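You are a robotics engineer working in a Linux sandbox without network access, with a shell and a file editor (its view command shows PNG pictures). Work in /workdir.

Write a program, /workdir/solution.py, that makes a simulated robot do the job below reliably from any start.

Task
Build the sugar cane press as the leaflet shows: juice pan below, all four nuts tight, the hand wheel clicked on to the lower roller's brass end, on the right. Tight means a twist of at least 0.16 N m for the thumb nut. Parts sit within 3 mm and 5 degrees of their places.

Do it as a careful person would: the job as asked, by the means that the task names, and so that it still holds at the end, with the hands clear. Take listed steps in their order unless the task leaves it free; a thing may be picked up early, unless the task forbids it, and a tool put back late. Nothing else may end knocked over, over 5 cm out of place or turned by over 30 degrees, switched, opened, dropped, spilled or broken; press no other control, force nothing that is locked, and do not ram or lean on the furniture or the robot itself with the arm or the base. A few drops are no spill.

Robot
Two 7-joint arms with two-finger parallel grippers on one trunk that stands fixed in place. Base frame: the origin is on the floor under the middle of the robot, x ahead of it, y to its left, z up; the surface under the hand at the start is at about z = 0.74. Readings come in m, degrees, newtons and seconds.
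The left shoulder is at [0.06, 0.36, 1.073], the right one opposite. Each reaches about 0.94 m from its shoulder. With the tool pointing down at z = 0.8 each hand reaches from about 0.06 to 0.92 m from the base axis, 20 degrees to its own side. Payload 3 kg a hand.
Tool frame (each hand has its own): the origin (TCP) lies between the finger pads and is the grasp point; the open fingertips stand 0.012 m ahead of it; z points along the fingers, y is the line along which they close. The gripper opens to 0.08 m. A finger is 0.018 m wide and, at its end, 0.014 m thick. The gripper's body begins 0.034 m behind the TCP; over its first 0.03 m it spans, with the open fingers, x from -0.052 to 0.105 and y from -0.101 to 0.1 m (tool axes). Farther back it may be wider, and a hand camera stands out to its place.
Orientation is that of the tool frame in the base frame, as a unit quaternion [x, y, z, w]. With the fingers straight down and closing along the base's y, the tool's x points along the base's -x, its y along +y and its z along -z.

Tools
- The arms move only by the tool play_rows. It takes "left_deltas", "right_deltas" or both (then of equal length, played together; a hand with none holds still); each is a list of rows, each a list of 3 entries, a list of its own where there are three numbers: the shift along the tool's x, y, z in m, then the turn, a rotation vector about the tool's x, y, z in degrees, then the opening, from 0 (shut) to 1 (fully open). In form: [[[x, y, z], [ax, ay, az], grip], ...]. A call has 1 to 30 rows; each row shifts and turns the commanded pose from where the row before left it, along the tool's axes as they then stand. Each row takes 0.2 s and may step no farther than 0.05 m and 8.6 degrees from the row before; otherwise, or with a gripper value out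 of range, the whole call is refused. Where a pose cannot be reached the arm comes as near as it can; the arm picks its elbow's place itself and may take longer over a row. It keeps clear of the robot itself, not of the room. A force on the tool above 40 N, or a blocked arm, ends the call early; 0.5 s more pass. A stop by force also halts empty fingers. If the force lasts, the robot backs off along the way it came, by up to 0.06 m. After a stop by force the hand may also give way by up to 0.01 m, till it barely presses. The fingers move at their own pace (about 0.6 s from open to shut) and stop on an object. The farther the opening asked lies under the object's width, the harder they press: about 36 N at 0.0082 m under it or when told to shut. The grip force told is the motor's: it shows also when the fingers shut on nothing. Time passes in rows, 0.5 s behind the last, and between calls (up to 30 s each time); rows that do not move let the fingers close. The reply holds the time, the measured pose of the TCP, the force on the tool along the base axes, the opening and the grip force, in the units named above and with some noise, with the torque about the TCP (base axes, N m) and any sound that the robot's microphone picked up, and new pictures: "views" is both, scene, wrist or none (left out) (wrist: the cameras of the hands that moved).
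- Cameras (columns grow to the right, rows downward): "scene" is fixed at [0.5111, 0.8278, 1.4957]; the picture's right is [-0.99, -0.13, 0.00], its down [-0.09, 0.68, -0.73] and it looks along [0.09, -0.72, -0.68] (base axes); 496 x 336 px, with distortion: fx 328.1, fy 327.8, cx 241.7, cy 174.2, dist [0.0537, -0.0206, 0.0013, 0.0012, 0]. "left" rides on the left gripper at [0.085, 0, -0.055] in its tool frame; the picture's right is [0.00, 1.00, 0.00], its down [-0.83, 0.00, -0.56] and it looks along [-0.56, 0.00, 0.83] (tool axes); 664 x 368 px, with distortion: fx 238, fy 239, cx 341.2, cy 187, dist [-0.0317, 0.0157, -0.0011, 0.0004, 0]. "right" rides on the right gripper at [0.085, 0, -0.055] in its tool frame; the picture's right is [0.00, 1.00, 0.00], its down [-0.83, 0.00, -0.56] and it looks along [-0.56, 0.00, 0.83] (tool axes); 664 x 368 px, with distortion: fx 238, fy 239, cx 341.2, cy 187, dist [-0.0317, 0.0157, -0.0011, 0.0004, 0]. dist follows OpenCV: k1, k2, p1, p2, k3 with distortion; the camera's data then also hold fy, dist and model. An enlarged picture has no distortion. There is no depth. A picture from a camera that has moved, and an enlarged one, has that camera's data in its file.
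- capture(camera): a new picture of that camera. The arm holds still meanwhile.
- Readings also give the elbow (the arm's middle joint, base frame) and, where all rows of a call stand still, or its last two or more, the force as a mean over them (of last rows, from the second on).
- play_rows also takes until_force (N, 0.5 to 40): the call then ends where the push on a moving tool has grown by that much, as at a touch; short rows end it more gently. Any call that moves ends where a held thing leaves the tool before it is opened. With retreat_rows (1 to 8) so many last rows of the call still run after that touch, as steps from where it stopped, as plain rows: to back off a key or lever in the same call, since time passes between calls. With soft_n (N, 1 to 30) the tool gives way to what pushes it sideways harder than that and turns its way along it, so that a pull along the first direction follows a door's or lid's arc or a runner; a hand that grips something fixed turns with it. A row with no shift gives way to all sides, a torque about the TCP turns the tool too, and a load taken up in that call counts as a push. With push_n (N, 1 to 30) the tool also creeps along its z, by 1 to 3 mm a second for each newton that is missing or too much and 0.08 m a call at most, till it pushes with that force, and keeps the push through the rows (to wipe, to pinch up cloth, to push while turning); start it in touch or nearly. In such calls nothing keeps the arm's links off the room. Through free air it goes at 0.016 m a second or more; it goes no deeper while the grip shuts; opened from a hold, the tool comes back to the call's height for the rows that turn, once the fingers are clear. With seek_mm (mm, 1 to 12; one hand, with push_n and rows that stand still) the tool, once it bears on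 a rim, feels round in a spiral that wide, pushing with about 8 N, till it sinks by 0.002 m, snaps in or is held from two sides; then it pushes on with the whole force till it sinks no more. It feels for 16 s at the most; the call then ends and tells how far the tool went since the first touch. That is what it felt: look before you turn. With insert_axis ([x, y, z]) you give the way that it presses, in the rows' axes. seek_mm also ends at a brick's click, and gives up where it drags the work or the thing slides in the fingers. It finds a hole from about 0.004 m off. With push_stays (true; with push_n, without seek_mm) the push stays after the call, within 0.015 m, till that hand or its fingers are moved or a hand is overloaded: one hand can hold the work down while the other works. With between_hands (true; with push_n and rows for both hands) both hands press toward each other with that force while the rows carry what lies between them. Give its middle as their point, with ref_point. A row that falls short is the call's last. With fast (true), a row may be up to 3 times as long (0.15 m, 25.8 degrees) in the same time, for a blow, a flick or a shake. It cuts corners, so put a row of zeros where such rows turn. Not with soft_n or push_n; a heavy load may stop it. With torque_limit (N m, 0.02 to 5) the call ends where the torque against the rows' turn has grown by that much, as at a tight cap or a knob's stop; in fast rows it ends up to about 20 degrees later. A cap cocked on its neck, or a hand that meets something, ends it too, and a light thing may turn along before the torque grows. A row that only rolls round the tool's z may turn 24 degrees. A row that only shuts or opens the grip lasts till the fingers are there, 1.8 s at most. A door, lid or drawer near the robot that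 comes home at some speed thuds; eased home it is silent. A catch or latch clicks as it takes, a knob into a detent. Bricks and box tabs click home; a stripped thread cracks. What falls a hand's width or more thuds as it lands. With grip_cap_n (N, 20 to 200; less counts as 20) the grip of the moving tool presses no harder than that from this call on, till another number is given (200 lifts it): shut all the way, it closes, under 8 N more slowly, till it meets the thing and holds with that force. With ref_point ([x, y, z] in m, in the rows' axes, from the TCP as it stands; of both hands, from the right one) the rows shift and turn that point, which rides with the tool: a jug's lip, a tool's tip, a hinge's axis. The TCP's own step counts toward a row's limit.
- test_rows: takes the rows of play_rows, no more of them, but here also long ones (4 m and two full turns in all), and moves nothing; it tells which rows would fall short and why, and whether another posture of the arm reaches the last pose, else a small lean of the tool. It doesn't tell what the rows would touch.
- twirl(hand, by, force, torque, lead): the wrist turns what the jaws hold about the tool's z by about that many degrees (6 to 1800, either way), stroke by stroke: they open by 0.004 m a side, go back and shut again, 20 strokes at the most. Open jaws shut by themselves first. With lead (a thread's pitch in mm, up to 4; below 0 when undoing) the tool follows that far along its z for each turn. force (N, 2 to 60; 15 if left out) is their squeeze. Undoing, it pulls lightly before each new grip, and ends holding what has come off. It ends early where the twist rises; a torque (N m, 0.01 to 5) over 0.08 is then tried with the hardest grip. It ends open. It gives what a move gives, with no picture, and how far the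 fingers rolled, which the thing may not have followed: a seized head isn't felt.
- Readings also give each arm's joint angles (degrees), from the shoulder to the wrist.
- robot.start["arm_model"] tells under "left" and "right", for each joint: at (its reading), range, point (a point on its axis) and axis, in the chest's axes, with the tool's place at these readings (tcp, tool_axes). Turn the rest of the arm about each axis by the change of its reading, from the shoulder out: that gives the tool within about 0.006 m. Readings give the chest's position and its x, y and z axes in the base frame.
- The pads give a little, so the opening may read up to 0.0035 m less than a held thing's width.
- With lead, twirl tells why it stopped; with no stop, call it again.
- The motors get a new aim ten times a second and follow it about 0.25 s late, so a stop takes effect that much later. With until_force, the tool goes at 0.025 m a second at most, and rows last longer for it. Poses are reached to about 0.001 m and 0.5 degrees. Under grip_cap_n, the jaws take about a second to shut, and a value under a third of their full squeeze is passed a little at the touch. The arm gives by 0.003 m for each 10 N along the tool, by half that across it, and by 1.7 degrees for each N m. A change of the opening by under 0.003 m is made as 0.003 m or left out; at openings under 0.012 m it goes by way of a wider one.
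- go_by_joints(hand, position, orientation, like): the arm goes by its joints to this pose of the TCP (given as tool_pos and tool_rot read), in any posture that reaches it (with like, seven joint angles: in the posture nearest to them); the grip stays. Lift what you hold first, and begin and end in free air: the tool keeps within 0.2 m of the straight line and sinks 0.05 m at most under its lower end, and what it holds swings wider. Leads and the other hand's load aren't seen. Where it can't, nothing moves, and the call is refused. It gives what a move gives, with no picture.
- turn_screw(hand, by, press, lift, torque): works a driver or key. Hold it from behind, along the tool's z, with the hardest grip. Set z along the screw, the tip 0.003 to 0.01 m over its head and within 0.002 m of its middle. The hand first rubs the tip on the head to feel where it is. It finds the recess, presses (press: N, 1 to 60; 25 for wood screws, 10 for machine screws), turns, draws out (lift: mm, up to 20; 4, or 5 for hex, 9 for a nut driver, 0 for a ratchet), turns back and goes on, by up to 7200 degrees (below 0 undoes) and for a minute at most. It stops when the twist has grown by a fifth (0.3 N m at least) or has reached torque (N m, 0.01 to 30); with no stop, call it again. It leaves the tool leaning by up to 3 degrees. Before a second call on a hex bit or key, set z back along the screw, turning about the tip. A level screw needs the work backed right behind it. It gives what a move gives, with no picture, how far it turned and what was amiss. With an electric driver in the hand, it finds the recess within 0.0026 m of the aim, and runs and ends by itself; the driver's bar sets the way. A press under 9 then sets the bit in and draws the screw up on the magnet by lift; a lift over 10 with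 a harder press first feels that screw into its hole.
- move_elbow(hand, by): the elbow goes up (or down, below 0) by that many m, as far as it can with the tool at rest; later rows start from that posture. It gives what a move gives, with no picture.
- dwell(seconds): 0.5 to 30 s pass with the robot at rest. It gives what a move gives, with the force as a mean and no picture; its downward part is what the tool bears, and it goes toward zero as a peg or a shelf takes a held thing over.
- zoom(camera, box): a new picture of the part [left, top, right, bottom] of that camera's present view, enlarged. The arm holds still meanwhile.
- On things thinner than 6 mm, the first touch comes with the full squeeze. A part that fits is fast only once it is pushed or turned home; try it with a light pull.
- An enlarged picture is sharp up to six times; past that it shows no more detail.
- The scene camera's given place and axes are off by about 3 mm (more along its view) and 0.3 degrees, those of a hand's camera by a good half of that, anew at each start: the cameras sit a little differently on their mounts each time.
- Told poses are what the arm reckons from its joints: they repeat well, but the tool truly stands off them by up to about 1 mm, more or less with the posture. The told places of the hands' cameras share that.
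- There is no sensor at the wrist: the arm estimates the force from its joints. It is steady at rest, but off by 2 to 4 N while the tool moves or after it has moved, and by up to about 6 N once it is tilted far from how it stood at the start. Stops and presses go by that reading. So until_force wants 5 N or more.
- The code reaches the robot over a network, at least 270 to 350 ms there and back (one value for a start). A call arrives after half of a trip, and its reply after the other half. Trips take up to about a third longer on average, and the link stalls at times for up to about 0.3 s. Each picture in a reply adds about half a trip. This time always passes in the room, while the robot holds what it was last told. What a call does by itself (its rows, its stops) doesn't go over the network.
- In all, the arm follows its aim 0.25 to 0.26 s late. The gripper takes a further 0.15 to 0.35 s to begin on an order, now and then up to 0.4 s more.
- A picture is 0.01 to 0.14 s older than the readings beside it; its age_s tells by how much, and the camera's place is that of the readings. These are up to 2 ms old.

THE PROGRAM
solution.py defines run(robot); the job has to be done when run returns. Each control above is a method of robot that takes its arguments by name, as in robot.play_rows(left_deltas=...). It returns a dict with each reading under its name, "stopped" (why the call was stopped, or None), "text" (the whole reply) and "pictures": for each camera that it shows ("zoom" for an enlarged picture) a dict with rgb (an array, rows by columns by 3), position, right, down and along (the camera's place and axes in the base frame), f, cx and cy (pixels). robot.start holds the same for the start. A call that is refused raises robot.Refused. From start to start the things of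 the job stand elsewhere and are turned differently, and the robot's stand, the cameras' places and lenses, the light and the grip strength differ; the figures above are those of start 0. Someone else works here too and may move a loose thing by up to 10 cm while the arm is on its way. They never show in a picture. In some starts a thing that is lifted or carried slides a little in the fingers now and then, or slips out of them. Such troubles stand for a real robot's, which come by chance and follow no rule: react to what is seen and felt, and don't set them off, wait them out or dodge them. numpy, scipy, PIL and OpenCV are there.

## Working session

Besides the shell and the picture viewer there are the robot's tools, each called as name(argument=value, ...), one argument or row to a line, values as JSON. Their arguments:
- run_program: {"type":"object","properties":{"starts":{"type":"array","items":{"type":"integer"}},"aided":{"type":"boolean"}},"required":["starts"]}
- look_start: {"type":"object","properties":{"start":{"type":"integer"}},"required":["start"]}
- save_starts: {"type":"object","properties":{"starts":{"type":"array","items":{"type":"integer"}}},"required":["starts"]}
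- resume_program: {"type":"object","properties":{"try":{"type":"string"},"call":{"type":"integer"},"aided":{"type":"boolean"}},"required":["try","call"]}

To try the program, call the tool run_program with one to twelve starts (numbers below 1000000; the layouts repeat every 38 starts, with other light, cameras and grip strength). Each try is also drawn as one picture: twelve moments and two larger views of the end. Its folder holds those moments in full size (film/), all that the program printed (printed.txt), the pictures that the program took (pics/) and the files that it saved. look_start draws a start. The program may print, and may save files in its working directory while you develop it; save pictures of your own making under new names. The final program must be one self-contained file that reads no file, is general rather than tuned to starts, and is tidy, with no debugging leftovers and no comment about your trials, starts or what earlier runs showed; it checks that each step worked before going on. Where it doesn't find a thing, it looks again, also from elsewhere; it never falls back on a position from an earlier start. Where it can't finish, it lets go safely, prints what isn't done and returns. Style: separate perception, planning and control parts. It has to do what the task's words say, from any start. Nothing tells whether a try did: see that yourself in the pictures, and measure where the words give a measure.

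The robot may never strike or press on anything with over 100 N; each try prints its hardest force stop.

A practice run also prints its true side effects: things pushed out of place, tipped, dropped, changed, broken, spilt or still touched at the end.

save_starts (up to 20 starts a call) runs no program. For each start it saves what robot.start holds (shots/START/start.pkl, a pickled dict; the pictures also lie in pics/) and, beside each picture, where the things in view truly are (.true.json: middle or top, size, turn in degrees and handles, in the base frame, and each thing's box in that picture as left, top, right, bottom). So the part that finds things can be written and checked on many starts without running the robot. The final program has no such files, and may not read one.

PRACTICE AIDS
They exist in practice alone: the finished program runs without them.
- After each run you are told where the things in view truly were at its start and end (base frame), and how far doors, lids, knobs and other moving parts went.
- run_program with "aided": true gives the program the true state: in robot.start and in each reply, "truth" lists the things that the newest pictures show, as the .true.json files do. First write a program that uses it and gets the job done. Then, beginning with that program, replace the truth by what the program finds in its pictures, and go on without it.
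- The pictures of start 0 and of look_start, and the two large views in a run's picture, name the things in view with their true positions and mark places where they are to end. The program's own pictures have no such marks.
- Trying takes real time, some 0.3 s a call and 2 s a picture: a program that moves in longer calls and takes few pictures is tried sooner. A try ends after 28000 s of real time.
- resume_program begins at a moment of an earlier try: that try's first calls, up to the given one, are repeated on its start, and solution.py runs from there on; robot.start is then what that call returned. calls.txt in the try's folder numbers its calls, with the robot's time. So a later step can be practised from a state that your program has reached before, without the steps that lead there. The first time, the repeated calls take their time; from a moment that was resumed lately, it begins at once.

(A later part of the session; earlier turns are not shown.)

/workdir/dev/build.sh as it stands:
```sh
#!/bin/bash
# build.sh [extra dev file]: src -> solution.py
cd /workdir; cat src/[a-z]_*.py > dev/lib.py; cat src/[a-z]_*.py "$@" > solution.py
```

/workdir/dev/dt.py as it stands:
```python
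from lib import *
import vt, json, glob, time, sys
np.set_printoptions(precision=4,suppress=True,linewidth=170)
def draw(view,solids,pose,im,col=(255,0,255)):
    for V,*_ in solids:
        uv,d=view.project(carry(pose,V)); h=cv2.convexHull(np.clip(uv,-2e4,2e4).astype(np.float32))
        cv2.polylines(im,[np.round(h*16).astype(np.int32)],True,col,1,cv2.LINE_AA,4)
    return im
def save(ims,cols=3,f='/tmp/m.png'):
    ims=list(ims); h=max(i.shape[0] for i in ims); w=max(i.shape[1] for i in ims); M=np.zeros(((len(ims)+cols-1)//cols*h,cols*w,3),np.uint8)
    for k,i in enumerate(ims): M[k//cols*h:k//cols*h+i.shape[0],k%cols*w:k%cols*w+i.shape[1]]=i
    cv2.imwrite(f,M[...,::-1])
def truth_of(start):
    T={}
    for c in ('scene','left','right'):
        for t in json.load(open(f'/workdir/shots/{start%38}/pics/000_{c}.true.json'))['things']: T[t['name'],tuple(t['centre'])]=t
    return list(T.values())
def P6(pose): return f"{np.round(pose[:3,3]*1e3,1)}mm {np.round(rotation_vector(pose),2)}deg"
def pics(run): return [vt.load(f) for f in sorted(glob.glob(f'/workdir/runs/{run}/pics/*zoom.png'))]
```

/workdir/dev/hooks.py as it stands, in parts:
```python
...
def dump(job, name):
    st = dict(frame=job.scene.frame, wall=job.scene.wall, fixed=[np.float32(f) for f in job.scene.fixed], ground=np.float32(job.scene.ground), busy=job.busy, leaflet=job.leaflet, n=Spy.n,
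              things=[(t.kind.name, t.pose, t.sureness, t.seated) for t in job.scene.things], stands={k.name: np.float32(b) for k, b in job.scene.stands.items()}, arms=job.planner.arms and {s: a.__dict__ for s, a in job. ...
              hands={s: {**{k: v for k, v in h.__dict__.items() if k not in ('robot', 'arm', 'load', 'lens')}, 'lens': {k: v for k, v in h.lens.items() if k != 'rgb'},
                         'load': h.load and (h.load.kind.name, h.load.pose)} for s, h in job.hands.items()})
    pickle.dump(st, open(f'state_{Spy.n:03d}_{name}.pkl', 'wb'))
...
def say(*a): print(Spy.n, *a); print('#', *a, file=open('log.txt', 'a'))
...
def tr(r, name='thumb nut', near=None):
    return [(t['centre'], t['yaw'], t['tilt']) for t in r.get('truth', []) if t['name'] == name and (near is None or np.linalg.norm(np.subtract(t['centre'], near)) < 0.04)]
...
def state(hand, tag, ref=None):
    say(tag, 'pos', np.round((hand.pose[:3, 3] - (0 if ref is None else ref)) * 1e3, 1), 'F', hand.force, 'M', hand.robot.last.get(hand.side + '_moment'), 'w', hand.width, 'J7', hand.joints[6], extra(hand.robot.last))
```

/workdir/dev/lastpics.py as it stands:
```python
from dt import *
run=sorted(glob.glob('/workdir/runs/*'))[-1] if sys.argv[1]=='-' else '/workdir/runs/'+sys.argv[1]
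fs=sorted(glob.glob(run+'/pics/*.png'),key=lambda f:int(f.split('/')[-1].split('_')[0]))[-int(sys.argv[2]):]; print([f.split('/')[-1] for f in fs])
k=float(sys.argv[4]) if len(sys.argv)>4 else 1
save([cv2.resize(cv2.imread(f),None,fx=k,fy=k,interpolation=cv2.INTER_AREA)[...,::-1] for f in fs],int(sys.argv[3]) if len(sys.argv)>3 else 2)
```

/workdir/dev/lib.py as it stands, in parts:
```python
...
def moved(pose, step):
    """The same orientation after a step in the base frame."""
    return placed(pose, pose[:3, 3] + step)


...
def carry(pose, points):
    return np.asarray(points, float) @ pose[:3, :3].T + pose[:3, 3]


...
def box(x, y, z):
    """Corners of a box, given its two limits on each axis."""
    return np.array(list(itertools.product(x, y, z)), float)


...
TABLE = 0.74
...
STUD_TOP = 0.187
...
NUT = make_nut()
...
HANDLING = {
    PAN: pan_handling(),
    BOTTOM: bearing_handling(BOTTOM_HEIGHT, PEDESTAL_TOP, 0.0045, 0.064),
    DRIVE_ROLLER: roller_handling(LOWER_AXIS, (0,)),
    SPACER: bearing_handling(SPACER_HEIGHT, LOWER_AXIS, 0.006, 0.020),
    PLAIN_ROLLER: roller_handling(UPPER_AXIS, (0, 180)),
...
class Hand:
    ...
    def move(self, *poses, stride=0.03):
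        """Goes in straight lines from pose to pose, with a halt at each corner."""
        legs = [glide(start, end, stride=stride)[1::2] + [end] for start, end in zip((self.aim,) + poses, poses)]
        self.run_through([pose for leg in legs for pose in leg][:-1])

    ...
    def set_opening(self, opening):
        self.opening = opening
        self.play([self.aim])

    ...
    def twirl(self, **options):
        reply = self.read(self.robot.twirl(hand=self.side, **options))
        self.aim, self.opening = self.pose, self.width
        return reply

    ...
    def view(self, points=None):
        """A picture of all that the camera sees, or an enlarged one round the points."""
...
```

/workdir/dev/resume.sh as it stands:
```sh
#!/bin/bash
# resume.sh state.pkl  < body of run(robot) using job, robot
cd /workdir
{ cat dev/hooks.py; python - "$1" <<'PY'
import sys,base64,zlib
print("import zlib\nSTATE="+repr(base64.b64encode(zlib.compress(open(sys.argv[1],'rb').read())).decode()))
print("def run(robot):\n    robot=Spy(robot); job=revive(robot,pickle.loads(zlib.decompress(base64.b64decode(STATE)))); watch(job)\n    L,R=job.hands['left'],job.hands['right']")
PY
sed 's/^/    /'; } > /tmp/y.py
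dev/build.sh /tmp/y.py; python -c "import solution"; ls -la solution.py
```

```bash
cd /workdir; cat src/c_perception.py
```

```text
# ============================================================================
# Perception
# ============================================================================

# Colours as (log red/green, log blue/green), reckoned from that of the table.
PALETTE = {"wood": (0.0, 0.0), "grey": (-0.21, 0.38), "green": (-0.72, 0.07), "blue": (-0.58, 0.81),
           "red": (0.72, 0.27), "brass": (0.06, -0.50), "clay": (0.33, 0.03)}


def tones(rgb):
    """Two colour ratios and the brightness of each pixel, all as logarithms."""
    level = np.log(cv2.GaussianBlur(rgb.astype(np.float32), (0, 0), 0.8) + 4)
    return np.dstack([level[..., 0] - level[..., 1], level[..., 2] - level[..., 1], level[..., 1]])


def table_tone(rgb):
    """The tone of the wooden table in a wide picture; it serves as the white balance."""
    tone = tones(rgb).reshape(-1, 3)
    warmth = tone[:, 0] - tone[:, 1]
    low, high = np.percentile(warmth, [60, 90])
    return np.median(tone[(warmth >= low) & (warmth <= high)], axis=0)


def ramp(values, low, high):
    return np.clip((values - low) / (high - low), 0, 1)


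def fill(mask, pixels):
    corners = cv2.convexHull(np.clip(pixels, -2e4, 2e4).astype(np.float32))
    cv2.fillConvexPoly(mask, np.round(corners * 16).astype(np.int32), 1, shift=4)
    return mask


def grown(mask, pixels):
    size = 2 * int(round(pixels)) + 1
    return cv2.dilate(mask, cv2.getStructuringElement(cv2.MORPH_ELLIPSE, (size, size)))


class View:
    """One undistorted picture of a hand's camera, with what hides parts of it."""

    def __init__(self, picture, correction, wood, opening):
        self.focal = picture["f"]
        self.centre = np.array([picture["cx"], picture["cy"]])
        self.told = shift(*picture["position"])
        axes = np.column_stack([picture["right"], picture["down"], picture["along"]])
        self.told[:3, :3] = Rotation.from_matrix(axes).as_matrix()
        self.pose = self.told @ correction
        self.tool = self.told @ inverse(CAMERA)
        self.tone = tones(picture["rgb"]) - np.float32(wood)
        self.shape = self.tone.shape[:2]
        self.shades = self._shades()
        self.hidden = np.zeros(self.shape, np.uint8)
        for limits in finger_boxes(opening):
            self.hide(carry(self.tool, box(*limits)), 0.001)

    def _shades(self):
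        """For each colour, how surely every pixel has it."""
        red, blue, light = (self.tone[..., channel] for channel in range(3))
        near = {name: np.exp(-np.minimum(((red - a) ** 2 + (blue - b) ** 2) / 0.05, 60))
                for name, (a, b) in PALETTE.items()}
        total = sum(near.values())
        shades = {name: value / total for name, value in near.items()}
        weight = cv2.blur(shades["wood"], (121, 121)) + 0.02
        self.light = light - cv2.blur(shades["wood"] * light, (121, 121)) / weight
        plain = shades["grey"] + shades["wood"]
        shades["white"] = np.maximum(shades["grey"] * ramp(self.light, -0.35, -0.1), plain * ramp(self.light, 0.35, 0.55))
        shades["black"] = np.maximum(shades["grey"] * ramp(-self.light, -0.05, 0.15), plain * ramp(-self.light, 0.6, 0.9))
        glare = ramp(self.light, 0.3, 0.5) * ramp(-blue, -0.3, -0.2)
        shades["brass"] = np.maximum(shades["brass"], glare)
        shades["hole"] = -1.5 * light
        return shades

    def project(self, points, pose=None):
        """Pixels and depths of points given in the base frame."""
        local = carry(inverse(self.pose if pose is None else pose), np.atleast_2d(points))
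        depth = np.maximum(local[:, 2], 0.005)
        return local[:, :2] / depth[:, None] * self.focal + self.centre, depth

    def on_level(self, pixels, height):
        """Where the rays through these pixels meet a level plane."""
        flat = (np.atleast_2d(pixels) - self.centre) / self.focal
        rays = np.column_stack([flat, np.ones(len(flat))]) @ self.pose[:3, :3].T
        reach = (height - self.pose[2, 3]) / np.minimum(rays[:, 2], -0.05)
        return self.pose[:3, 3] + rays * reach[:, None]

    def scale(self, point):
        """Pixels per metre at a point."""
        return self.focal / self.project(point)[1][0]

    def hide(self, corners, margin):
        pixels, depth = self.project(corners)
        if depth.min() > 0.01:
            self.hidden |= grown(fill(np.zeros(self.shape, np.uint8), pixels), margin * self.focal / depth.mean() + 1)

    def shows(self, pixels):
        column, row = np.round(np.clip(pixels, -1e4, 1e4)).astype(int).T
        seen = (column > 2) & (column < self.shape[1] - 3) & (row > 2) & (row < self.shape[0] - 3)
        seen[seen] = self.hidden[row[seen], column[seen]] == 0
        return seen

    def read(self, image, pixels):
        grid = np.float32(pixels).reshape(len(pixels), -1, 2)
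        values = cv2.remap(image, grid[..., 0], grid[..., 1], cv2.INTER_LINEAR, borderMode=cv2.BORDER_REPLICATE)
        return values.reshape(np.shape(pixels)[:-1])

    def share(self, shade, points):
        """The mean sureness of a colour over those of the points that are in sight."""
        pixels = self.project(points)[0]
        pixels = pixels[self.shows(pixels)]
        return float(self.read(self.shades[shade], pixels).mean()) if len(pixels) else 0.0


# ---- Fitting a known shape to the edges in pictures -------------------------

@dataclass
class Edges:
    """Points on a shape's outline, and where a picture shows an edge beside each."""
    points: np.ndarray    # in the shape's own axes
    pixels: np.ndarray
    normals: np.ndarray
    metres: np.ndarray    # the size of a pixel there
    miss: np.ndarray      # pixels from the outline to the edge; infinite where none is seen
    shades: np.ndarray


@dataclass
class Fit:
    pose: np.ndarray
    correction: np.ndarray
    agreement: dict       # per colour: the share of the outline that lies on an edge

    @property
    def score(self):
        return float(np.mean(list(self.agreement.values()))) if self.agreement else 0.0


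def trace(view, camera, solids, pose, reach):
    """Searches the picture across the outline of the solids, up to reach metres each way."""
    projected = [view.project(carry(pose, corners), camera) for corners, _ in solids]
    cover = {}
    for (_, shade), (pixels, _) in zip(solids, projected):
        fill(cover.setdefault(shade, np.zeros(view.shape, np.uint8)), pixels)
    pieces = []
    for (corners, shade), (pixels, depth) in zip(solids, projected):
        first = cv2.convexHull(pixels.astype(np.float32), returnPoints=False)[:, 0]
        second = np.roll(first, -1)
        sides = pixels[second] - pixels[first]
        lengths = np.linalg.norm(sides, axis=1) + 1e-9
        starts = np.concatenate([[0], np.cumsum(lengths)])
        stations = np.arange(1, starts[-1], np.clip(starts[-1] / 60, 1.5, 5))
        side = np.searchsorted(starts, stations, side="right") - 1
        part = (stations - starts[side]) / lengths[side]
        spots = pixels[first[side]] + sides[side] * part[:, None]
        normals = np.column_stack([sides[side, 1], -sides[side, 0]]) / lengths[side, None]
        outside = spots + 2.5 * normals
        keep = view.shows(outside) & view.shows(spots - 2.5 * normals)
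        column, row = np.round(outside[keep]).astype(int).T
        keep[keep] = cover[shade][row, column] == 0
        if not keep.any():
            continue
        a, b, part, spots, normals = first[side[keep]], second[side[keep]], part[keep], spots[keep], normals[keep]
        part = part * depth[a] / (part * depth[a] + (1 - part) * depth[b])
        metres = depth.mean() / view.focal
        miss = nearest_edge(view, shade, spots, normals, np.clip(reach / metres, 2.5, 60))
        pieces.append((corners[a] + (corners[b] - corners[a]) * part[:, None],
                       spots + normals * np.where(np.isfinite(miss), miss, 0)[:, None], normals,
                       np.full(len(spots), metres), miss, np.full(len(spots), shade, "U8")))
    return Edges(*map(np.concatenate, zip(*pieces))) if pieces else None


def nearest_edge(view, shade, spots, normals, reach):
    """How far along each normal the colour falls off most steeply."""
    steps = np.arange(-np.ceil(reach) - 2, np.ceil(reach) + 2.1, 0.5)
    profile = view.read(view.shades[shade], spots[:, None] + normals[:, None] * steps[None, :, None])
    fall, steps = profile[:, :-6] - profile[:, 6:], steps[3:-3]
    best = np.argmax(np.minimum(fall, 0.6 + 0.2 * fall) * np.exp(-0.5 * (steps / reach) ** 2), axis=1)
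    peak = fall[np.arange(len(best)), best]
    weight = np.clip(fall - 0.5 * peak[:, None], 0, None) * (np.abs(steps - steps[best, None]) < 3)
    middle = (weight * steps).sum(axis=1) / (weight.sum(axis=1) + 1e-9)
    return np.where(peak > 0.15, middle, np.inf)


def fit(views, solids, pose, freedom, reaches, axes=np.eye(3), camera_freedom=None):
    """Moves a shape till its outline lies on the edges in the views.

    freedom holds how far it may plausibly shift along and turn about the axes;
    with camera_freedom, the camera's seat on its mount is fitted as well.
    """
    spread = np.concatenate([freedom, np.zeros(6) if camera_freedom is None else camera_freedom])
    free = np.flatnonzero(spread)

    def unpack(values):
        change = np.zeros(12)
        change[free] = values * spread[free]
        result = placed(turn(axes @ change[3:6]) @ pose, pose[:3, 3] + axes @ change[:3])
        return result, shift(*change[6:9]) @ turn(change[9:])

    def traces(values, reach):
        guess, correction = unpack(values)
        found = [(view, trace(view, view.pose @ correction, solids, guess, reach)) for view in views]
        return [(view, edges) for view, edges in found if edges is not None]

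    def misses(values, found, reach):
        guess, correction = unpack(values)
        errors = []
        for view, edges in found:
            pixels = view.project(carry(guess, edges.points), view.pose @ correction)[0]
            error = ((pixels - edges.pixels) * edges.normals).sum(axis=1)
            errors.append((error / np.maximum(reach / 3 / edges.metres, 0.5))[np.isfinite(edges.miss)])
        error = np.concatenate(errors)
        return np.concatenate([0.5 * np.sign(error) * np.sqrt(np.log1p(error ** 2)), values])

    values = np.zeros(len(free))
    for reach in reaches:
        found = traces(values, reach)
        if found:
            values = least_squares(misses, values, args=(found, reach), max_nfev=8).x
    found = [edges for _, edges in traces(values, 0.001)]
    agreement = {}
    if found:
        close = np.concatenate([np.abs(edges.miss) < np.maximum(1.3, 0.0006 / edges.metres) for edges in found])
        shades = np.concatenate([edges.shades for edges in found])
        agreement = {str(shade): float(close[shades == shade].mean()) for shade in np.unique(shades)}
    return Fit(*unpack(values), agreement)


# ---- Searching a picture for parts -------------------------------------------

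ON_TABLE = (0.02, 0.02, 0, 0, 0, 15)
UNSEEN = 0.3


def silhouette(view, kind, pose, corner=(0, 0), shape=None, shades=None):
    mask = np.zeros(shape or view.shape, np.uint8)
    for corners, shade in kind.solids:
        if shade in (shades or (kind.shade,)):
            fill(mask, view.project(carry(pose, corners))[0] - corner)
    return mask


def stencil(mask, margin):
    """Weights that sum to one on a silhouette and to minus one on a band round it."""
    band = grown(mask, margin) - mask
    return np.float32(mask / max(mask.sum(), 1) - band / max(band.sum(), 1))


def seeds(view, kind, shade):
    """Places in the picture where enough of the kind's colour lies together."""
    middle = view.on_level(view.centre, TABLE)[0]
    size = max(kind.size * view.scale(middle), 3.0)
    dense = cv2.blur(shade, (int(size) | 1, int(size) | 1))
    if kind is WHEEL:
        dense = cv2.blur(shade, (int(7 * size) | 1, int(7 * size) | 1)) * 5
    extent = np.ptp(kind.balls[:, :3], axis=0).max() * view.scale(middle)
    places = []
    while len(places) < 14:
        _, peak, _, pixel = cv2.minMaxLoc(dense)
        if peak < 0.45:
            break
        places.append(np.array(pixel, float))
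        cv2.circle(dense, pixel, int(max(0.5 * extent, size)), 0, -1)
    return places


def match(view, kind, shade, seed, rests):
    """The best overlap of the kind's silhouette with its colour near a seed, and that pose."""
    extent = np.ptp(kind.balls[:, :3], axis=0).max()
    best = (-1.0, None)
    for rest in rests:
        level = TABLE + rest[2, 3]
        place = view.on_level(seed, level)[0]
        scale = view.scale(place)
        half, slack = int((0.75 * extent + 0.01) * scale) + 3, int(0.55 * extent * scale) + 2
        span = 2 * (half + slack) + 1
        move = np.float32([[1, 0, half + slack - seed[0]], [0, 1, half + slack - seed[1]]])
        patch = cv2.warpAffine(shade, move, (span, span), borderValue=UNSEEN)
        for heading in np.arange(0, max(kind.period, 1), 10):
            pose = placed(turn(Z, heading) @ rest, place)
            mask = silhouette(view, kind, pose, seed - half, (2 * half + 1,) * 2)
            overlap = cv2.matchTemplate(patch, stencil(mask, max(0.006 * scale, 2)), cv2.TM_CCORR)
            _, score, _, spot = cv2.minMaxLoc(overlap)
            if score > best[0]:
                best = score, placed(pose, view.on_level(seed + spot - slack, level)[0])
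    return best


def overlap(view, kind, pose):
    """How well the kind's silhouette at a pose covers its colour and no more, from -1 to 1."""
    shade = np.where(view.hidden, UNSEEN, view.shades[kind.shade])
    margin = np.clip(0.005 * view.scale(pose[:3, 3]), 2, 15)
    return float((stencil(silhouette(view, kind, pose), margin) * shade).sum())


def hole_contrast(view, kind, pose):
    """How much darker than the face round them the part's holes are, and how light that face is."""
    contrasts, faces = [], []
    for corners, shade in kind.solids:
        if shade == "hole":
            middle = corners.mean(axis=0)
            inner, outer = (view.project(carry(pose, middle + (corners - middle) * size))[0] for size in (0.4, 1.6))
            if view.shows(inner).all():
                faces.append(np.median(view.read(view.light, outer)))
                contrasts.append(faces[-1] - np.mean(view.read(view.light, inner)))
    return (min(contrasts), np.mean(faces)) if contrasts else (0.0, 0.0)


def brass_share(view, kind, pose):
    corners = next(corners for corners, shade in kind.solids if shade == "brass")
    middle = corners.mean(axis=0)
    return view.share("brass", carry(pose, middle + 0.5 * (corners - middle)))


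def confirm(view, kind, pose):
    """Fits a part near a pose on the table and checks its telling marks; gives a Thing or None."""
    freedom = (0.02, 0.02, 0, 0, 0, 0) if kind is NUT else ON_TABLE
    pose = fit([view], kind.solids, pose, freedom, (0.008, 0.004, 0.0015)).pose
    sureness = overlap(view, kind, pose)
    if kind in BEARINGS or kind is NUT:
        contrast, face = hole_contrast(view, kind, pose)
        if contrast < 0.15 or (kind is BOTTOM and face < 0.15) or (kind is CLAMP and face > 0.0):
            return None
    if sureness < LEAST_OVERLAP[kind.shade]:
        return None
    steepness = (view.pose[2, 3] - pose[2, 3]) / distance(pose, view.pose)
    return Thing(kind, pose, sureness * in_sight(view, kind, pose) ** 4 * steepness)


def in_sight(view, kind, pose):
    return view.shows(view.project(carry(pose, kind.balls[::3, :3]))[0]).mean()


def identify(view, kind, pose):
    """Tells from the brass on a rough find which roller it is and which way round a part lies."""
    if kind in ROLLERS or kind is WHEEL:
        marked = WHEEL if kind is WHEEL else DRIVE_ROLLER
        pose = fit([view], (WHEEL if kind is WHEEL else PLAIN_ROLLER).solids, pose, ON_TABLE, (0.006, 0.003)).pose
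        pose = max((pose, pose @ turn(Z, 180)), key=lambda option: brass_share(view, marked, option))
        if brass_share(view, marked, pose) > 0.3:
            kind = marked
        elif kind is WHEEL:
            pose = max((pose, pose @ turn(Z, 180)), key=lambda option: option[:3, 1] @ (view.pose - option)[:3, 3])
        elif view.shows(view.project(carry(pose, [(0, side * 0.095, 0) for side in SIDES]))[0]).all():
            kind = PLAIN_ROLLER
        else:
            return None
    return confirm(view, kind, pose)


def is_gone(view, thing):
    """Whether the view shows bare table where the thing was."""
    if in_sight(view, thing.kind, thing.pose) < 0.9:
        return False
    mask = silhouette(view, thing.kind, thing.pose) > 0
    return view.shades["wood"][mask].mean() > 0.75 and view.shades[thing.kind.shade][mask].mean() < 0.2


LEAST_OVERLAP = {"green": 0.4, "grey": 0.5, "white": 0.5, "blue": 0.5, "black": 0.5, "brass": 0.4, "red": 0.35}


def table_mask(view):
    wood = np.uint8(view.shades["wood"] > 0.6)
    wood = cv2.morphologyEx(wood, cv2.MORPH_OPEN, np.ones((9, 9), np.uint8))
    rows, columns = np.nonzero(wood)
    if len(rows) < 100:
        return np.ones(view.shape, np.uint8)
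    return grown(fill(np.zeros(view.shape, np.uint8), np.column_stack([columns, rows])), 6)


def search(view, kinds):
    """All parts of these kinds that the view shows."""
    finds = []
    open_ground = table_mask(view) * (1 - view.hidden)
    for kind in kinds:
        if kind is PLAIN_ROLLER and DRIVE_ROLLER in kinds:
            continue
        shade = np.float32(np.where(view.hidden, UNSEEN, view.shades[kind.shade]))
        rough = [match(view, kind, shade, seed, kind.rests[:1]) for seed in seeds(view, kind, shade * open_ground)]
        for score, pose in sorted(rough, key=lambda option: -option[0]):
            pixel = view.project(pose[:3, 3])[0]
            if score < 0.8 * LEAST_OVERLAP[kind.shade] or not view.shows(pixel)[0]:
                continue
            if not open_ground[int(pixel[0, 1]), int(pixel[0, 0])]:
                continue
            thing = identify(view, kind, pose)
            if thing:
                finds.append(thing)
                covered = silhouette(view, thing.kind, thing.pose, shades=(kind.shade, "brass"))
                open_ground = open_ground * (1 - grown(covered, 4 if kind is WHEEL else 2))
    return finds


def leaflet_foot(view, frame):
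    """Points on the line where the leaflet stands on the table behind the frame."""
    paper = np.uint8((view.shades["grey"] > 0.6) & (view.light > -0.1) & (view.hidden == 0))
    size = int(0.008 * view.scale(frame[:3, 3])) | 1
    paper = cv2.morphologyEx(paper, cv2.MORPH_OPEN, np.ones((size, size), np.uint8))
    count, labels = cv2.connectedComponents(paper)
    best = np.zeros((0, 3))
    for label in range(1, count):
        rows, columns = np.nonzero(labels == label)
        points = view.on_level(np.column_stack([columns, rows]), TABLE)
        near, ahead = points[:, 0].min(), frame[0, 3]
        foot = points[points[:, 0] < near + 0.045]
        if (ahead + 0.12 < near < ahead + 0.32 and len(rows) > len(best) and np.ptp(foot[:, 1]) > 0.17
                and abs(np.median(foot[:, 1]) - frame[1, 3]) < 0.3):
            best = foot
    return best


def locate_leaflet(views, frame):
    """The leaflet's pose, or None where no view shows it."""
    feet = np.vstack([leaflet_foot(view, frame) for view in views])
    if len(feet) == 0:
        return None
    left, right = np.percentile(feet[:, 1], [99.8, 0.2])
    options = [fit(views, LEAFLET.solids, shift(np.percentile(feet[:, 0], 15), middle, TABLE),
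                   (0.03, 0.05, 0, 0, 0, 5), (0.03, 0.015, 0.006, 0.003))
               for middle in (left - LEAFLET_WIDTH / 2, right + LEAFLET_WIDTH / 2)]
    return max(options, key=lambda option: option.score).pose


# ---- The table itself ----------------------------------------------------------

GROUND_STEP = 0.015


def read_ground(views, frame, known):
    """Points of the table that are bare, and balls round whatever stands on it besides the known balls."""
    xs, ys = np.arange(-0.40, 0.30, GROUND_STEP), np.arange(-0.80, 0.80, GROUND_STEP)
    points = frame[:3, 3] * (1, 1, 0) + np.array([(x, y, TABLE) for x in xs for y in ys])
    seen, bare = np.zeros((2, len(points)), bool)
    for view in views:
        pixels = view.project(points)[0]
        wood = view.read(view.shades["wood"], pixels) > 0.5
        covered = np.zeros(view.shape, np.uint8)
        for balls in known:
            fill(covered, view.project(balls[:, :3])[0])
        shown = view.shows(pixels)
        bare |= shown & wood
        seen |= shown & (view.read(grown(covered, 5), pixels) == 0)
    grid = bare.reshape(len(xs), len(ys))
    on_table = np.maximum.accumulate(grid, axis=0)
    strange = np.uint8(seen.reshape(grid.shape) & ~grid & on_table)
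    strange = cv2.morphologyEx(strange, cv2.MORPH_OPEN, np.ones((3, 3), np.uint8)).ravel() > 0
    layers = [np.column_stack([points[strange] + Z * height, np.full(strange.sum(), 0.012)]) for height in (0.02, 0.05, 0.08)]
    return points[bare], np.vstack(layers)
```

View /workdir/start0/pics/000_scene.png

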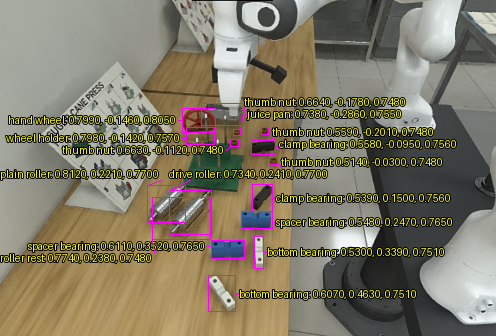

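```bash
cd /workdir; tail -n 45 solution.py | cut -c1-260; ls runs/016_start0; cat runs/016_start0/printed.txt | cut -c1-400; cat dev/lg.sh; cat dev/t_plan3.py; cat dev/all.sh
```

```text
        v, solids, res = LAST['fit']; draw(v[0], solids, res.pose, f'held_{Spy.n:03d}')
        d = placed(hand.load.pose @ inverse(old), hand.load.pose[:3, 3] - old[:3, 3])
        note('held', hand.load.kind.name, P6(d), {k: round(x, 2) for k, x in res.agreement.items()}, hand.width)
    wrapm(Job, 'inspect_load', after_inspect, lambda job, hand: hand.load.pose.copy())
    def after_cal(r, b, job, hand): note('cal', hand.side, P6(hand.correction), P6(hand.frame), LAST['fit'][2].agreement)
    wrapm(Job, 'calibrate', after_cal)
    def after_survey(r, b, job):
        note('survey', [(t.kind.name[:3], *np.round(t.position[:2], 3).tolist(), round(float(t.sureness), 2)) for t in job.scene.things], 'leaflet', job.leaflet is not None and P6(job.leaflet)); dump(job, 'survey')
    wrapm(Job, 'survey', after_survey)
    wrapm(Job, 'install', lambda r, b, job, kind, seat: (note('installed', kind.name, 'cpu', round(time.process_time())), dump(job, kind.name[:3])))
    wrapm(Job, 'take', before=lambda job, t: note('take', t.side, t.thing.kind.name, t.thing.position, 'to', t.put.part[:3, 3], round(t.take.cost, 1), round(t.put.cost, 1)))
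    wrapm(Job, 'lower', lambda r, b, job, hand, tool, *a: note('lowered', hand.load.kind.name, np.round((hand.pose - tool)[:3, 3] * 1e3, 1)))
def tr(r, name='thumb nut', near=None):
    return [(t['centre'], t['yaw'], t['tilt']) for t in r.get('truth', []) if t['name'] == name and (near is None or np.linalg.norm(np.subtract(t['centre'], near)) < 0.04)]
def extra(r): return {a: b for a, b in r.items() if not a.startswith(('left_', 'right_', 'chest')) and a not in ('text', 'pictures', 'truth')}
def state(hand, tag, ref=None):
    say(tag, 'pos', np.round((hand.pose[:3, 3] - (0 if ref is None else ref)) * 1e3, 1), 'F', hand.force, 'M', hand.robot.last.get(hand.side + '_moment'), 'w', hand.width, 'J7', hand.joints[6], extra(hand.robot.last))
import zlib
STATE='eJx8nXd0V2W3rUMv0puV0AWCgUAKhJSFoYiEJqIiIE3QUBNCDy290TVgAWlSpIqIIJLQEWkiRRAQEZUqFiwIinKztvtZ25xzxzl/3DGfsd7zncy53j1vEn47X2LRube6F/LR/5mc02B6sZfi+w8flDO92ogxw+MmNO77Ymz8oMbDxwwbPbh/fHz/CTnTy/SNH/Ri7IhRo+PHvDg659Wc6cWckznTS4wY+O+RV3OifdJyWhcakJOR0y2nQXSh6
def run(robot):
    robot=Spy(robot); job=revive(robot,pickle.loads(zlib.decompress(base64.b64decode(STATE)))); watch(job)
    L,R=job.hands['left'],job.hands['right']
    seat=HANDLING[NUT].seats[0]
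    t=job.planner.seating(NUT,seat,job.busy)
    hand=job.use(t.side); hand.opening=0.04
    job.go(hand,moved(t.take.tool,Z*HOVER)); v=hand.view(); seen=confirm(v,NUT,t.thing.pose)
    tool=seen.pose@inverse(t.thing.pose)@t.take.tool
    hand.move(tool); state(hand,'down',tool[:3,3])
    for i in range(3):
        hand.play([moved(hand.aim,(tool-hand.pose)[:3,3])]); state(hand,'corr',tool[:3,3])
        if distance(hand.pose,tool)<0.0004: break
    hand.set_opening(0); off=(inverse(hand.pose)@seen.pose)[:3,3]; say('offset',off*1e3)
    job.scene.things.remove(t.thing); hand.load=t.load; hand.load.pose[0,3]=off[0]
    hand.move(moved(hand.aim,Z*HOVER))
    puts=[p for p in job.planner.seat_stances(job.scene.room(),NUT,seat,HANDLING[NUT].grips[0]) if p.side==hand.side]
    put=min(puts,key=lambda p:abs(p.outer.joints[6]+160))
    part=hand.frame@inverse(job.scene.frame)@put.part; tool=part@inverse(hand.load.pose); stud=part[:3,3]*(1,1,0)+Z*(TABLE+STUD_TOP+0.0145)
    job.go(hand,moved(tool,HANDLING[NUT].entry)); keep=hand.load.pose.copy(); job.inspect_load(hand); say('fit',hand.load.pose[:3,3]*1e3); hand.load.pose=keep
    hand.move(moved(tool,Z*0.019)); state(hand,'above',stud); hand.view(carry(part,box((-.02,.02),(-.02,.02),(0,.03))))
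    hand.feel(moved(tool,Z*0.004),stride=0.002); state(hand,'touch',stud); hand.view(carry(part,box((-.02,.02),(-.02,.02),(0,.03)))); dump(job,'touch')
    hand.play([hand.aim]*5,push_n=6,seek_mm=3); state(hand,'seek',stud); hand.aim=hand.pose; hand.view(carry(part,box((-.02,.02),(-.02,.02),(0,.03))))
    for i in range(4):
        r=hand.read(robot.play_rows(**{hand.side+'_deltas':[[[0,0,0],[0,0,12],0]]*5},push_n=6,ref_point=[off[0],0,0])); state(hand,'turn',stud)
    hand.aim=hand.pose; hand.view(carry(part,box((-.02,.02),(-.02,.02),(0,.03)))); dump(job,'turned')
    hand.play([moved(hand.aim,Z*0.002)]); hand.rest(); state(hand,'pull',stud); hand.view(carry(part,box((-.02,.02),(-.02,.02),(0,.03))))
calls.txt
film
film.png
held_190.jpg
log.txt
pics
printed.txt
solution.py
state_194_touch.pkl
state_201_turned.pkl
182 down pos [-0.7  0.7 -0.4] F [ 0.   1.  -1.4] M [-0.26, -0.13, -0.04] w 0.0396 J7 28.9 {'stopped': None, 'clock': 338.5, "right joints allow a turn about the tool's z of": [120.0, -270.0]}
183 corr pos [ 0.4  0.9 -0.6] F [-0.2  0.8 -1.3] M [-0.15, 0.04, -0.06] w 0.0396 J7 28.9 {'stopped': None, 'clock': 339.5, "right joints allow a turn about the tool's z of": [120.0, -270.0]}
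184 corr pos [ 0.5 -0.2  0.7] F [-0.1  1.1 -1.6] M [-0.13, 0.09, 0.13] w 0.0396 J7 28.8 {'stopped': None, 'clock': 340.5, "right joints allow a turn about the tool's z of": [120.0, -270.0]}
185 corr pos [-0.8 -0.6  0.6] F [ 0.2  1.6 -1.6] M [-0.37, 0.13, -0.11] w 0.0396 J7 28.8 {'stopped': None, 'clock': 341.6, "right joints allow a turn about the tool's z of": [120.0, -270.0]}
186 offset [-0.5944  0.5152  5.8983]
190 fit [-2.4619  0.1001  5.9785]
191 above pos [-0.4 -0.1  5.2] F [ 0.8 -0.4 -2.3] M [-0.18, 0.06, 0.03] w 0.0255 J7 -143.3 {'stopped': None, 'clock': 352.7, "right joints allow a turn about the tool's z of": [280.0, -70.0]}
193 touch pos [ 0.4 -0.6 -5.8] F [ 1.7 -0.7 -0.2] M [-0.04, 0.24, -0.1] w 0.0255 J7 -143.3 {'stopped': "stopped in row 7 (right hand): the force on the tool changed by as much as was asked; the commanded pose now lies on the row's line, as far along as the tool got", 'clock': 355.4, "right joints allow a turn about the tool's z of": [280.0, -70.0], 'stopped in row 7 (right hand)': "the force on th
195 seek pos [ 0.4 -0.6 -5.8] F [ 0.8 -1.1 -0.1] M [-0.04, 0.18, -0.1] w 0.0255 J7 -143.2 {'stopped': 'stopped in row 5 (right hand): it sank and bears again, or is held from two sides; the commanded pose is now the measured one', 'clock': 359.9, "right joints allow a turn about the tool's z of": [280.0, -70.0], 'the right tool went since the first touch': [0.0, 0.0, 0.0], 'stopped in row 5 (right
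197 turn pos [ 0.2 -1.3 -5.8] F [-1.6 -2.4  5.3] M [-0.01, 0.33, -0.02] w 0.0255 J7 -86.7 {'stopped': None, 'clock': 362.3, "right joints allow a turn about the tool's z of": [220.0, -130.0]}
198 turn pos [-0.5 -1.2 -6.1] F [-0.4 -2.4  6.9] M [-0.07, 0.3, 0.0] w 0.0255 J7 -30.0 {'stopped': None, 'clock': 364.1, "right joints allow a turn about the tool's z of": [160.0, -190.0]}
199 turn pos [-0.7 -0.5 -6.2] F [-0.3 -2.1  5.5] M [0.1, 0.29, -0.05] w 0.0255 J7 26.3 {'stopped': None, 'clock': 365.9, "right joints allow a turn about the tool's z of": [100.0, -250.0]}
200 turn pos [-0.4  0.  -6.3] F [-0.6 -2.6  5.3] M [-0.15, 0.33, 0.01] w 0.0255 J7 82.8 {'stopped': None, 'clock': 367.8, "right joints allow a turn about the tool's z of": [40.0, -310.0]}
203 pull pos [-0.4  0.  -6.3] F [ 0.5 -1.8  2.6] M [-0.15, 0.28, -0.02] w 0.0255 J7 82.7 {'stopped': None, 'clock': 370.6}
#!/bin/bash
# lg.sh run from [to]: compact log
sed -E "s/stopped in row ([0-9]+) \([a-z]+ hand\): the force on the tool changed by as much as was asked.*/TOUCH row \1/; s/play_rows //; s/\{\} //; s/'until_force'/uf/; s/ M \[[^]]*\]//; s/ J \[[^]]*\]//" /workdir/runs/$1/log.txt | awk -v a=$2 -v b=${3:-99999} '{n=($1=="#")?$2:$1} n+0>=a && n+0<=b' | cut -c1-${W:-200}
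# chained offline planner test
from t_plan2 import *
def parkpose(arm):
    side=np.sign(arm.shoulder[1]); return placed(pointing(-side*45),arm.shoulder+(0.33,side*0.15,0.02))
class Sim:
    def __init__(s,sc,P):
        s.sc,s.P=sc,P; s.post={h:a.reach_afresh(parkpose(a)) for h,a in P.arms.items()}; s.busy=None; s.bad=''
    def go(s,side,pose,op,load=None,without=(),tag=''):
        arm=s.P.arms[side]; p=s.post[side]
        r=next(routes(arm,s.sc.room(*without),p.joints,p.tool,pose,op,load),None)
        if r is None: s.bad+='!'+tag; s.post[side]=arm.reach_afresh(pose)
        else: s.post[side]=r[1]
    def line(s,side,step,tag):
        arm=s.P.arms[side]; p=s.post[side]; t=p.tool
        for pose in glide(t,moved(t,step))+glide(moved(t,step),t):
            q=arm.reach(pose,p.joints)
            if q is None or np.abs(q.joints-p.joints).max()>25: s.bad+='!'+tag; return
            p=q
        s.post[side]=p
    def do(s,tr,entry):
        s.bad=''; H=HANDLING[tr.thing.kind]
        if s.busy and s.busy!=tr.side: s.go(s.busy,parkpose(s.P.arms[s.busy]),0.04,tag='P')
        s.busy=tr.side
        s.go(tr.side,moved(tr.take.tool,Z*HOVER),H.width+JAW_ROOM,tag='A'); s.line(tr.side,-Z*HOVER,'a')
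        s.go(tr.side,moved(tr.put.tool,entry),H.width,tr.load,(tr.thing,),tag='B'); s.line(tr.side,-entry*(1-tr.put.short/np.linalg.norm(entry)),'b')
        return s.bad
if __name__=='__main__':
  for s in map(int,sys.argv[1:]) if sys.argv[1:] else L:
    sc,P=setup(s); line=f'{s:2d} '; t0=time.time(); S=Sim(sc,P)
    for k,H in HANDLING.items():
        for seat in H.seats:
            for i in range(4):
                tr=P.seating(k,seat,S.busy)
                if tr: break
                d=P.detour(k,seat)
                if not d: break
                line+=f'[{d.thing.kind.name[:3]}>{d.side[0]}{S.do(d,Z*HOVER)}]'; d.thing.pose=d.put.part
            if tr is None: t=sc.loose(k)[0]; line+=f'{k.name[:3].upper()}:---- '
            else: t=tr.thing; line+=f'{k.name[:2]}:{tr.side[0]}{tr.cost:.0f}/{angle_between(-Z,tr.put.tool[:3,2]):.0f}{"v%.0f"%(tr.put.short*1e3) if tr.put.short>0.02 else ""}{S.do(tr,H.entry)} '
            t.pose=sc.frame@seat; t.seated=True
    print(line,round(time.time()-t0),flush=True)
#!/bin/bash
# all.sh script [layouts]
export OMP_NUM_THREADS=1; s=$1; shift; l=(${@:-$(seq 0 37)}); a=(); b=(); for i in "${!l[@]}"; do if ((i%2)); then a+=(${l[i]}); else b+=(${l[i]}); fi; done
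(python $s ${a[@]} > /tmp/p0.txt 2>&1 & python $s ${b[@]} > /tmp/p1.txt 2>&1; wait); cat /tmp/p0.txt /tmp/p1.txt
```

```bash
cd /workdir; tail -n 12 runs/016_start0/calls.txt | cut -c1-200; dev/resume.sh runs/016_start0/state_194_touch.pkl <<'E'
hand=R; seat=HANDLING[NUT].seats[0]; part=hand.frame@seat; stud=part[:3,3]*(1,1,0)+Z*(TABLE+STUD_TOP+0.0145)
pts=carry(part,box((-.02,.02),(-.02,.02),(0,.03)))
for i in range(4):
    r=hand.twirl(by=1800,force=15,torque=0.22,lead=1.25); state(hand,'twirl',stud); print(r['text'][:700]); hand.view(pts); say(tr(hand.robot.last,near=part[:3,3]))
    if r['stopped']: break
dump(job,'tight')
hand.set_opening(0.04); hand.move(moved(hand.aim,Z*0.04)); hand.view(pts); say(tr(hand.robot.last,near=part[:3,3]))
E
```

```text
193 355.4 s play_rows
194 355.7 s zoom
195 359.9 s play_rows
196 360.3 s zoom
197 362.3 s play_rows
198 364.1 s play_rows
199 365.9 s play_rows
200 367.8 s play_rows
201 368.1 s zoom
202 369.3 s play_rows
203 370.6 s dwell
204 370.9 s zoom
-rw-r--r-- 1 agent agent 129620 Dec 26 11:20 solution.py
```

resume_program(
  try="016_start0",
  call=194,
  aided=true,
)

```text
start 0: the program ran to its end; ended at 513 s after 9 calls; force stops 0; side effects: none; picture: runs/017_start0/film.png
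truly, at the start (base frame, m): juice pan middle [0.738, -0.286, 0.755], turned 87.0 degrees; bottom bearing middle [0.53, 0.339, 0.751], turned 8.0 degrees; bottom bearing middle [0.607, 0.463, 0.751], turned 43.0 degrees; spacer bearing middle [0.548, 0.247, 0.765], turned 96.0 degrees; spacer bearing middle [0.611, 0.352, 0.765], turned 100.0 degrees; clamp bearing middle [0.539, 0.15, 0.756], turned 153.0 degrees; clamp bearing middle [0.558, -0.095, 0.756], turned 110.0 degrees; drive roller middle [0.734, 0.241, 0.77], turned 157.0 degrees; plain roller middle [0.812, 0.221, 0.77], turned 157.0 degrees; thumb nut middle [0.514, -0.03, 0.748], turned 162.0 degrees; thumb nut middle [0.663, -0.112, 0.748], turned -61.0 degrees; thumb nut middle [0.559, -0.201, 0.748], turned 154.0 degrees; thumb nut middle [0.664, -0.178, 0.748], turned -177.0 degrees; hand wheel middle [0.799, -0.146, 0.805], turned 105.0 degrees; roller rest middle [0.774, 0.238, 0.748], turned -113.0 degrees; wheel holder middle [0.798, -0.142, 0.757], turned -75.0 degrees
truly, at the end (base frame, m): juice pan middle [0.707, 0.04, 0.767], turned 90.0 degrees; bottom bearing middle [0.708, 0.101, 0.821], turned 90.0 degrees; bottom bearing middle [0.707, -0.022, 0.821], turned 89.0 degrees; spacer bearing middle [0.708, 0.103, 0.857], turned 90.0 degrees; spacer bearing middle [0.707, -0.022, 0.857], turned 90.0 degrees; clamp bearing middle [0.708, 0.102, 0.898], turned 90.0 degrees; clamp bearing middle [0.707, -0.022, 0.898], turned 90.0 degrees; drive roller middle [0.708, 0.027, 0.832], turned 180.0 degrees; plain roller middle [0.708, 0.041, 0.882], turned 180.0 degrees; thumb nut middle [0.514, -0.03, 0.748], turned 162.0 degrees; thumb nut middle [0.663, -0.112, 0.748], turned -61.0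 degrees; thumb nut middle [0.559, -0.201, 0.748], turned 154.0 degrees; thumb nut middle [0.737, -0.022, 0.923], turned 25.0 degrees; hand wheel middle [0.799, -0.146, 0.805], turned 105.0 degrees; wheel holder middle [0.798, -0.142, 0.757], turned -75.0 degrees; leaflet middle [1.02, 0.039, 0.873], turned -93.0 degrees
[1.02, -0.87, 1.15]
left_moment: [-0.08, -0.13, -0.21]
left_grip_width: 0.0267
left_grip_force: 0.1
left_joint angles: [-65.3, -42.5, 35.3, 147.1, 24.3, 71.3, -91.0]
left_elbow: [0.035, 0.1909, 1.351]
right_tool_pos: [0.7372, -0.0214, 0.9348]
right_tool_rot: [0.646, 0.763, 0.0, 0.006]
right_force: [0.3, -0.2, -1.0]
right_mean force: [0.22, -0.23, -0.99]
right_moment: [-0.18, -0.03, 0.01]
right_grip_width: 0.0406
right_grip_force: 0.0
right_joint angles: [34.2, 47.0, -11.4, 68.8, 8.5, 64.7, 103.3]
right_elbow: [0.3059, -0.212, 1.2291]
chest position: [-0.
196 [([0.737, -0.022, 0.926], -58.0, 0)]
197 twirl pos [ 0.1  0.  -7.8] F [ 0.6 -0.5 -2.9] M [-0.07, 0.01, 0.02] w 0.0406 J7 103.9 {'stopped': None, 'clock': 484.2, 'fingers rolled': 900.0, 'strokes': 6}
clock: 484.2
left_tool_pos: [0.3903, 0.51, 1.0929]
left_tool_rot: [0.384, 0.924, 0.0, -0.001]
left_force: [-0.8, -0.4, 1.4]
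left_mean force: [-0.87, -0.39, 1.42]
left_moment: [-0.03, -0.29, -0.26]
left_grip_width: 0.0267
left_grip_force: 0.0
left_joint angles: [-65.1, -42.4, 35.2, 147.1, 24.1, 71.2, -90.9]
left_elbow: [0.034, 0.1919, 1.352]
right_tool_pos: [0.7375, -0.0215, 0.9337]
right_tool_rot: [0.65, 0.76, -0.006, 0.001]
right_force: [0.6, -0.5, -2.9]
right_mean force: [0.58, -0.42, -3.03]
right_moment: [-0.07, 0.01, 0.02]
right_grip_width: 0.0406
right_grip_force: 0.1
right_joint angles: [33.7, 47.7, -10.9, 67.5, 8.4, 66.1, 103.9]
right_elbow: [0.308, -0.213, 1.2262]
chest position: [-0
198 [([0.737, -0.022, 0.923], 122.0, 0)]
199 twirl pos [ 0.2 -0.4 -8.3] F [ 0.5  0.6 -1.7] M [-0.13, 0.1, -0.24] w 0.0396 J7 -17.5 {'stopped': 'the twist at the wrist rose to the torque asked for', 'clock': 509.6, 'fingers rolled': 101.0, 'strokes': 3}
clock: 509.6
left_tool_pos: [0.3902, 0.51, 1.0929]
left_tool_rot: [0.384, 0.924, 0.0, -0.001]
left_force: [-1.4, -0.1, 0.4]
left_mean force: [-1.41, -0.1, 0.44]
left_moment: [-0.03, -0.4, -0.16]
left_grip_width: 0.0267
left_grip_force: 0.0
left_joint angles: [-65.0, -42.4, 35.1, 147.1, 24.1, 71.2, -90.8]
left_elbow: [0.034, 0.1919, 1.352]
right_tool_pos: [0.7376, -0.0219, 0.9332]
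right_tool_rot: [-0.405, 0.914, -0.003, -0.006]
right_force: [0.5, 0.6, -1.7]
right_mean force: [0.49, 0.49, -1.8]
right_moment: [-0.13, 0.1, -0.24]
right_grip_width: 0.0396
right_grip_force: 0.1
right_joint angles: [20.0, 47.7, 10.2, 67.4, -8.5, 66.2, -17.5]
right_elbow: [0.3261, -0.248, 1.2261]
chest position: [-0
200 [([0.737, -0.022, 0.923], 25.0, 0)]
203 [([0.737, -0.022, 0.923], 25.0, 0)]
```

```bash
cd /workdir; ls runs/017_start0; grep -E "^[0-9]+ (twirl|\[)" runs/017_start0/printed.txt | cut -c1-300; tail -n 10 runs/017_start0/calls.txt; python dev/lastpics.py - 4 4 0.6; dev/resume.sh runs/017_start0/state_200_tight.pkl <<'E'
hand=R; seat=HANDLING[NUT].seats[0]; part=hand.frame@seat; stud=part[:3,3]*(1,1,0)+Z*(TABLE+STUD_TOP+0.0145)
pts=carry(part,box((-.02,.02),(-.02,.02),(0,.03)))
for tq in (0.22,0.3,0.4,0.6,0.9):
    r=hand.twirl(by=90,force=15,torque=tq,lead=1.25); state(hand,f'twirl {tq}',stud); hand.view(pts); say(tr(hand.robot.last,near=part[:3,3]))
print(r['text'][700:])
E
```

```text
calls.txt
film
film.png
log.txt
pics
printed.txt
solution.py
state_200_tight.pkl
195 twirl pos [-0.2  0.1 -6.7] F [ 0.3 -0.2 -1. ] M [-0.18, -0.03, 0.01] w 0.0406 J7 103.3 {'stopped': None, 'clock': 421.6, 'fingers rolled': 1160.0, 'strokes': 7}
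196 [([0.737, -0.022, 0.926], -58.0, 0)]
197 twirl pos [ 0.1  0.  -7.8] F [ 0.6 -0.5 -2.9] M [-0.07, 0.01, 0.02] w 0.0406 J7 103.9 {'stopped': None, 'clock': 484.2, 'fingers rolled': 900.0, 'strokes': 6}
198 [([0.737, -0.022, 0.923], 122.0, 0)]
199 twirl pos [ 0.2 -0.4 -8.3] F [ 0.5  0.6 -1.7] M [-0.13, 0.1, -0.24] w 0.0396 J7 -17.5 {'stopped': 'the twist at the wrist rose to the torque asked for', 'clock': 509.6, 'fingers rolled': 101.0, 'strokes': 3}
200 [([0.737, -0.022, 0.923], 25.0, 0)]
203 [([0.737, -0.022, 0.923], 25.0, 0)]
194 355.7 s zoom
195 421.6 s twirl
196 421.9 s zoom
197 484.2 s twirl
198 484.4 s zoom
199 509.6 s twirl
200 510.0 s zoom
201 511.2 s play_rows
202 512.4 s play_rows
203 512.8 s zoom
['236_zoom.png', '239_zoom.png', '241_zoom.png', '245_zoom.png']
-rw-r--r-- 1 agent agent 129515 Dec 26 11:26 solution.py
```

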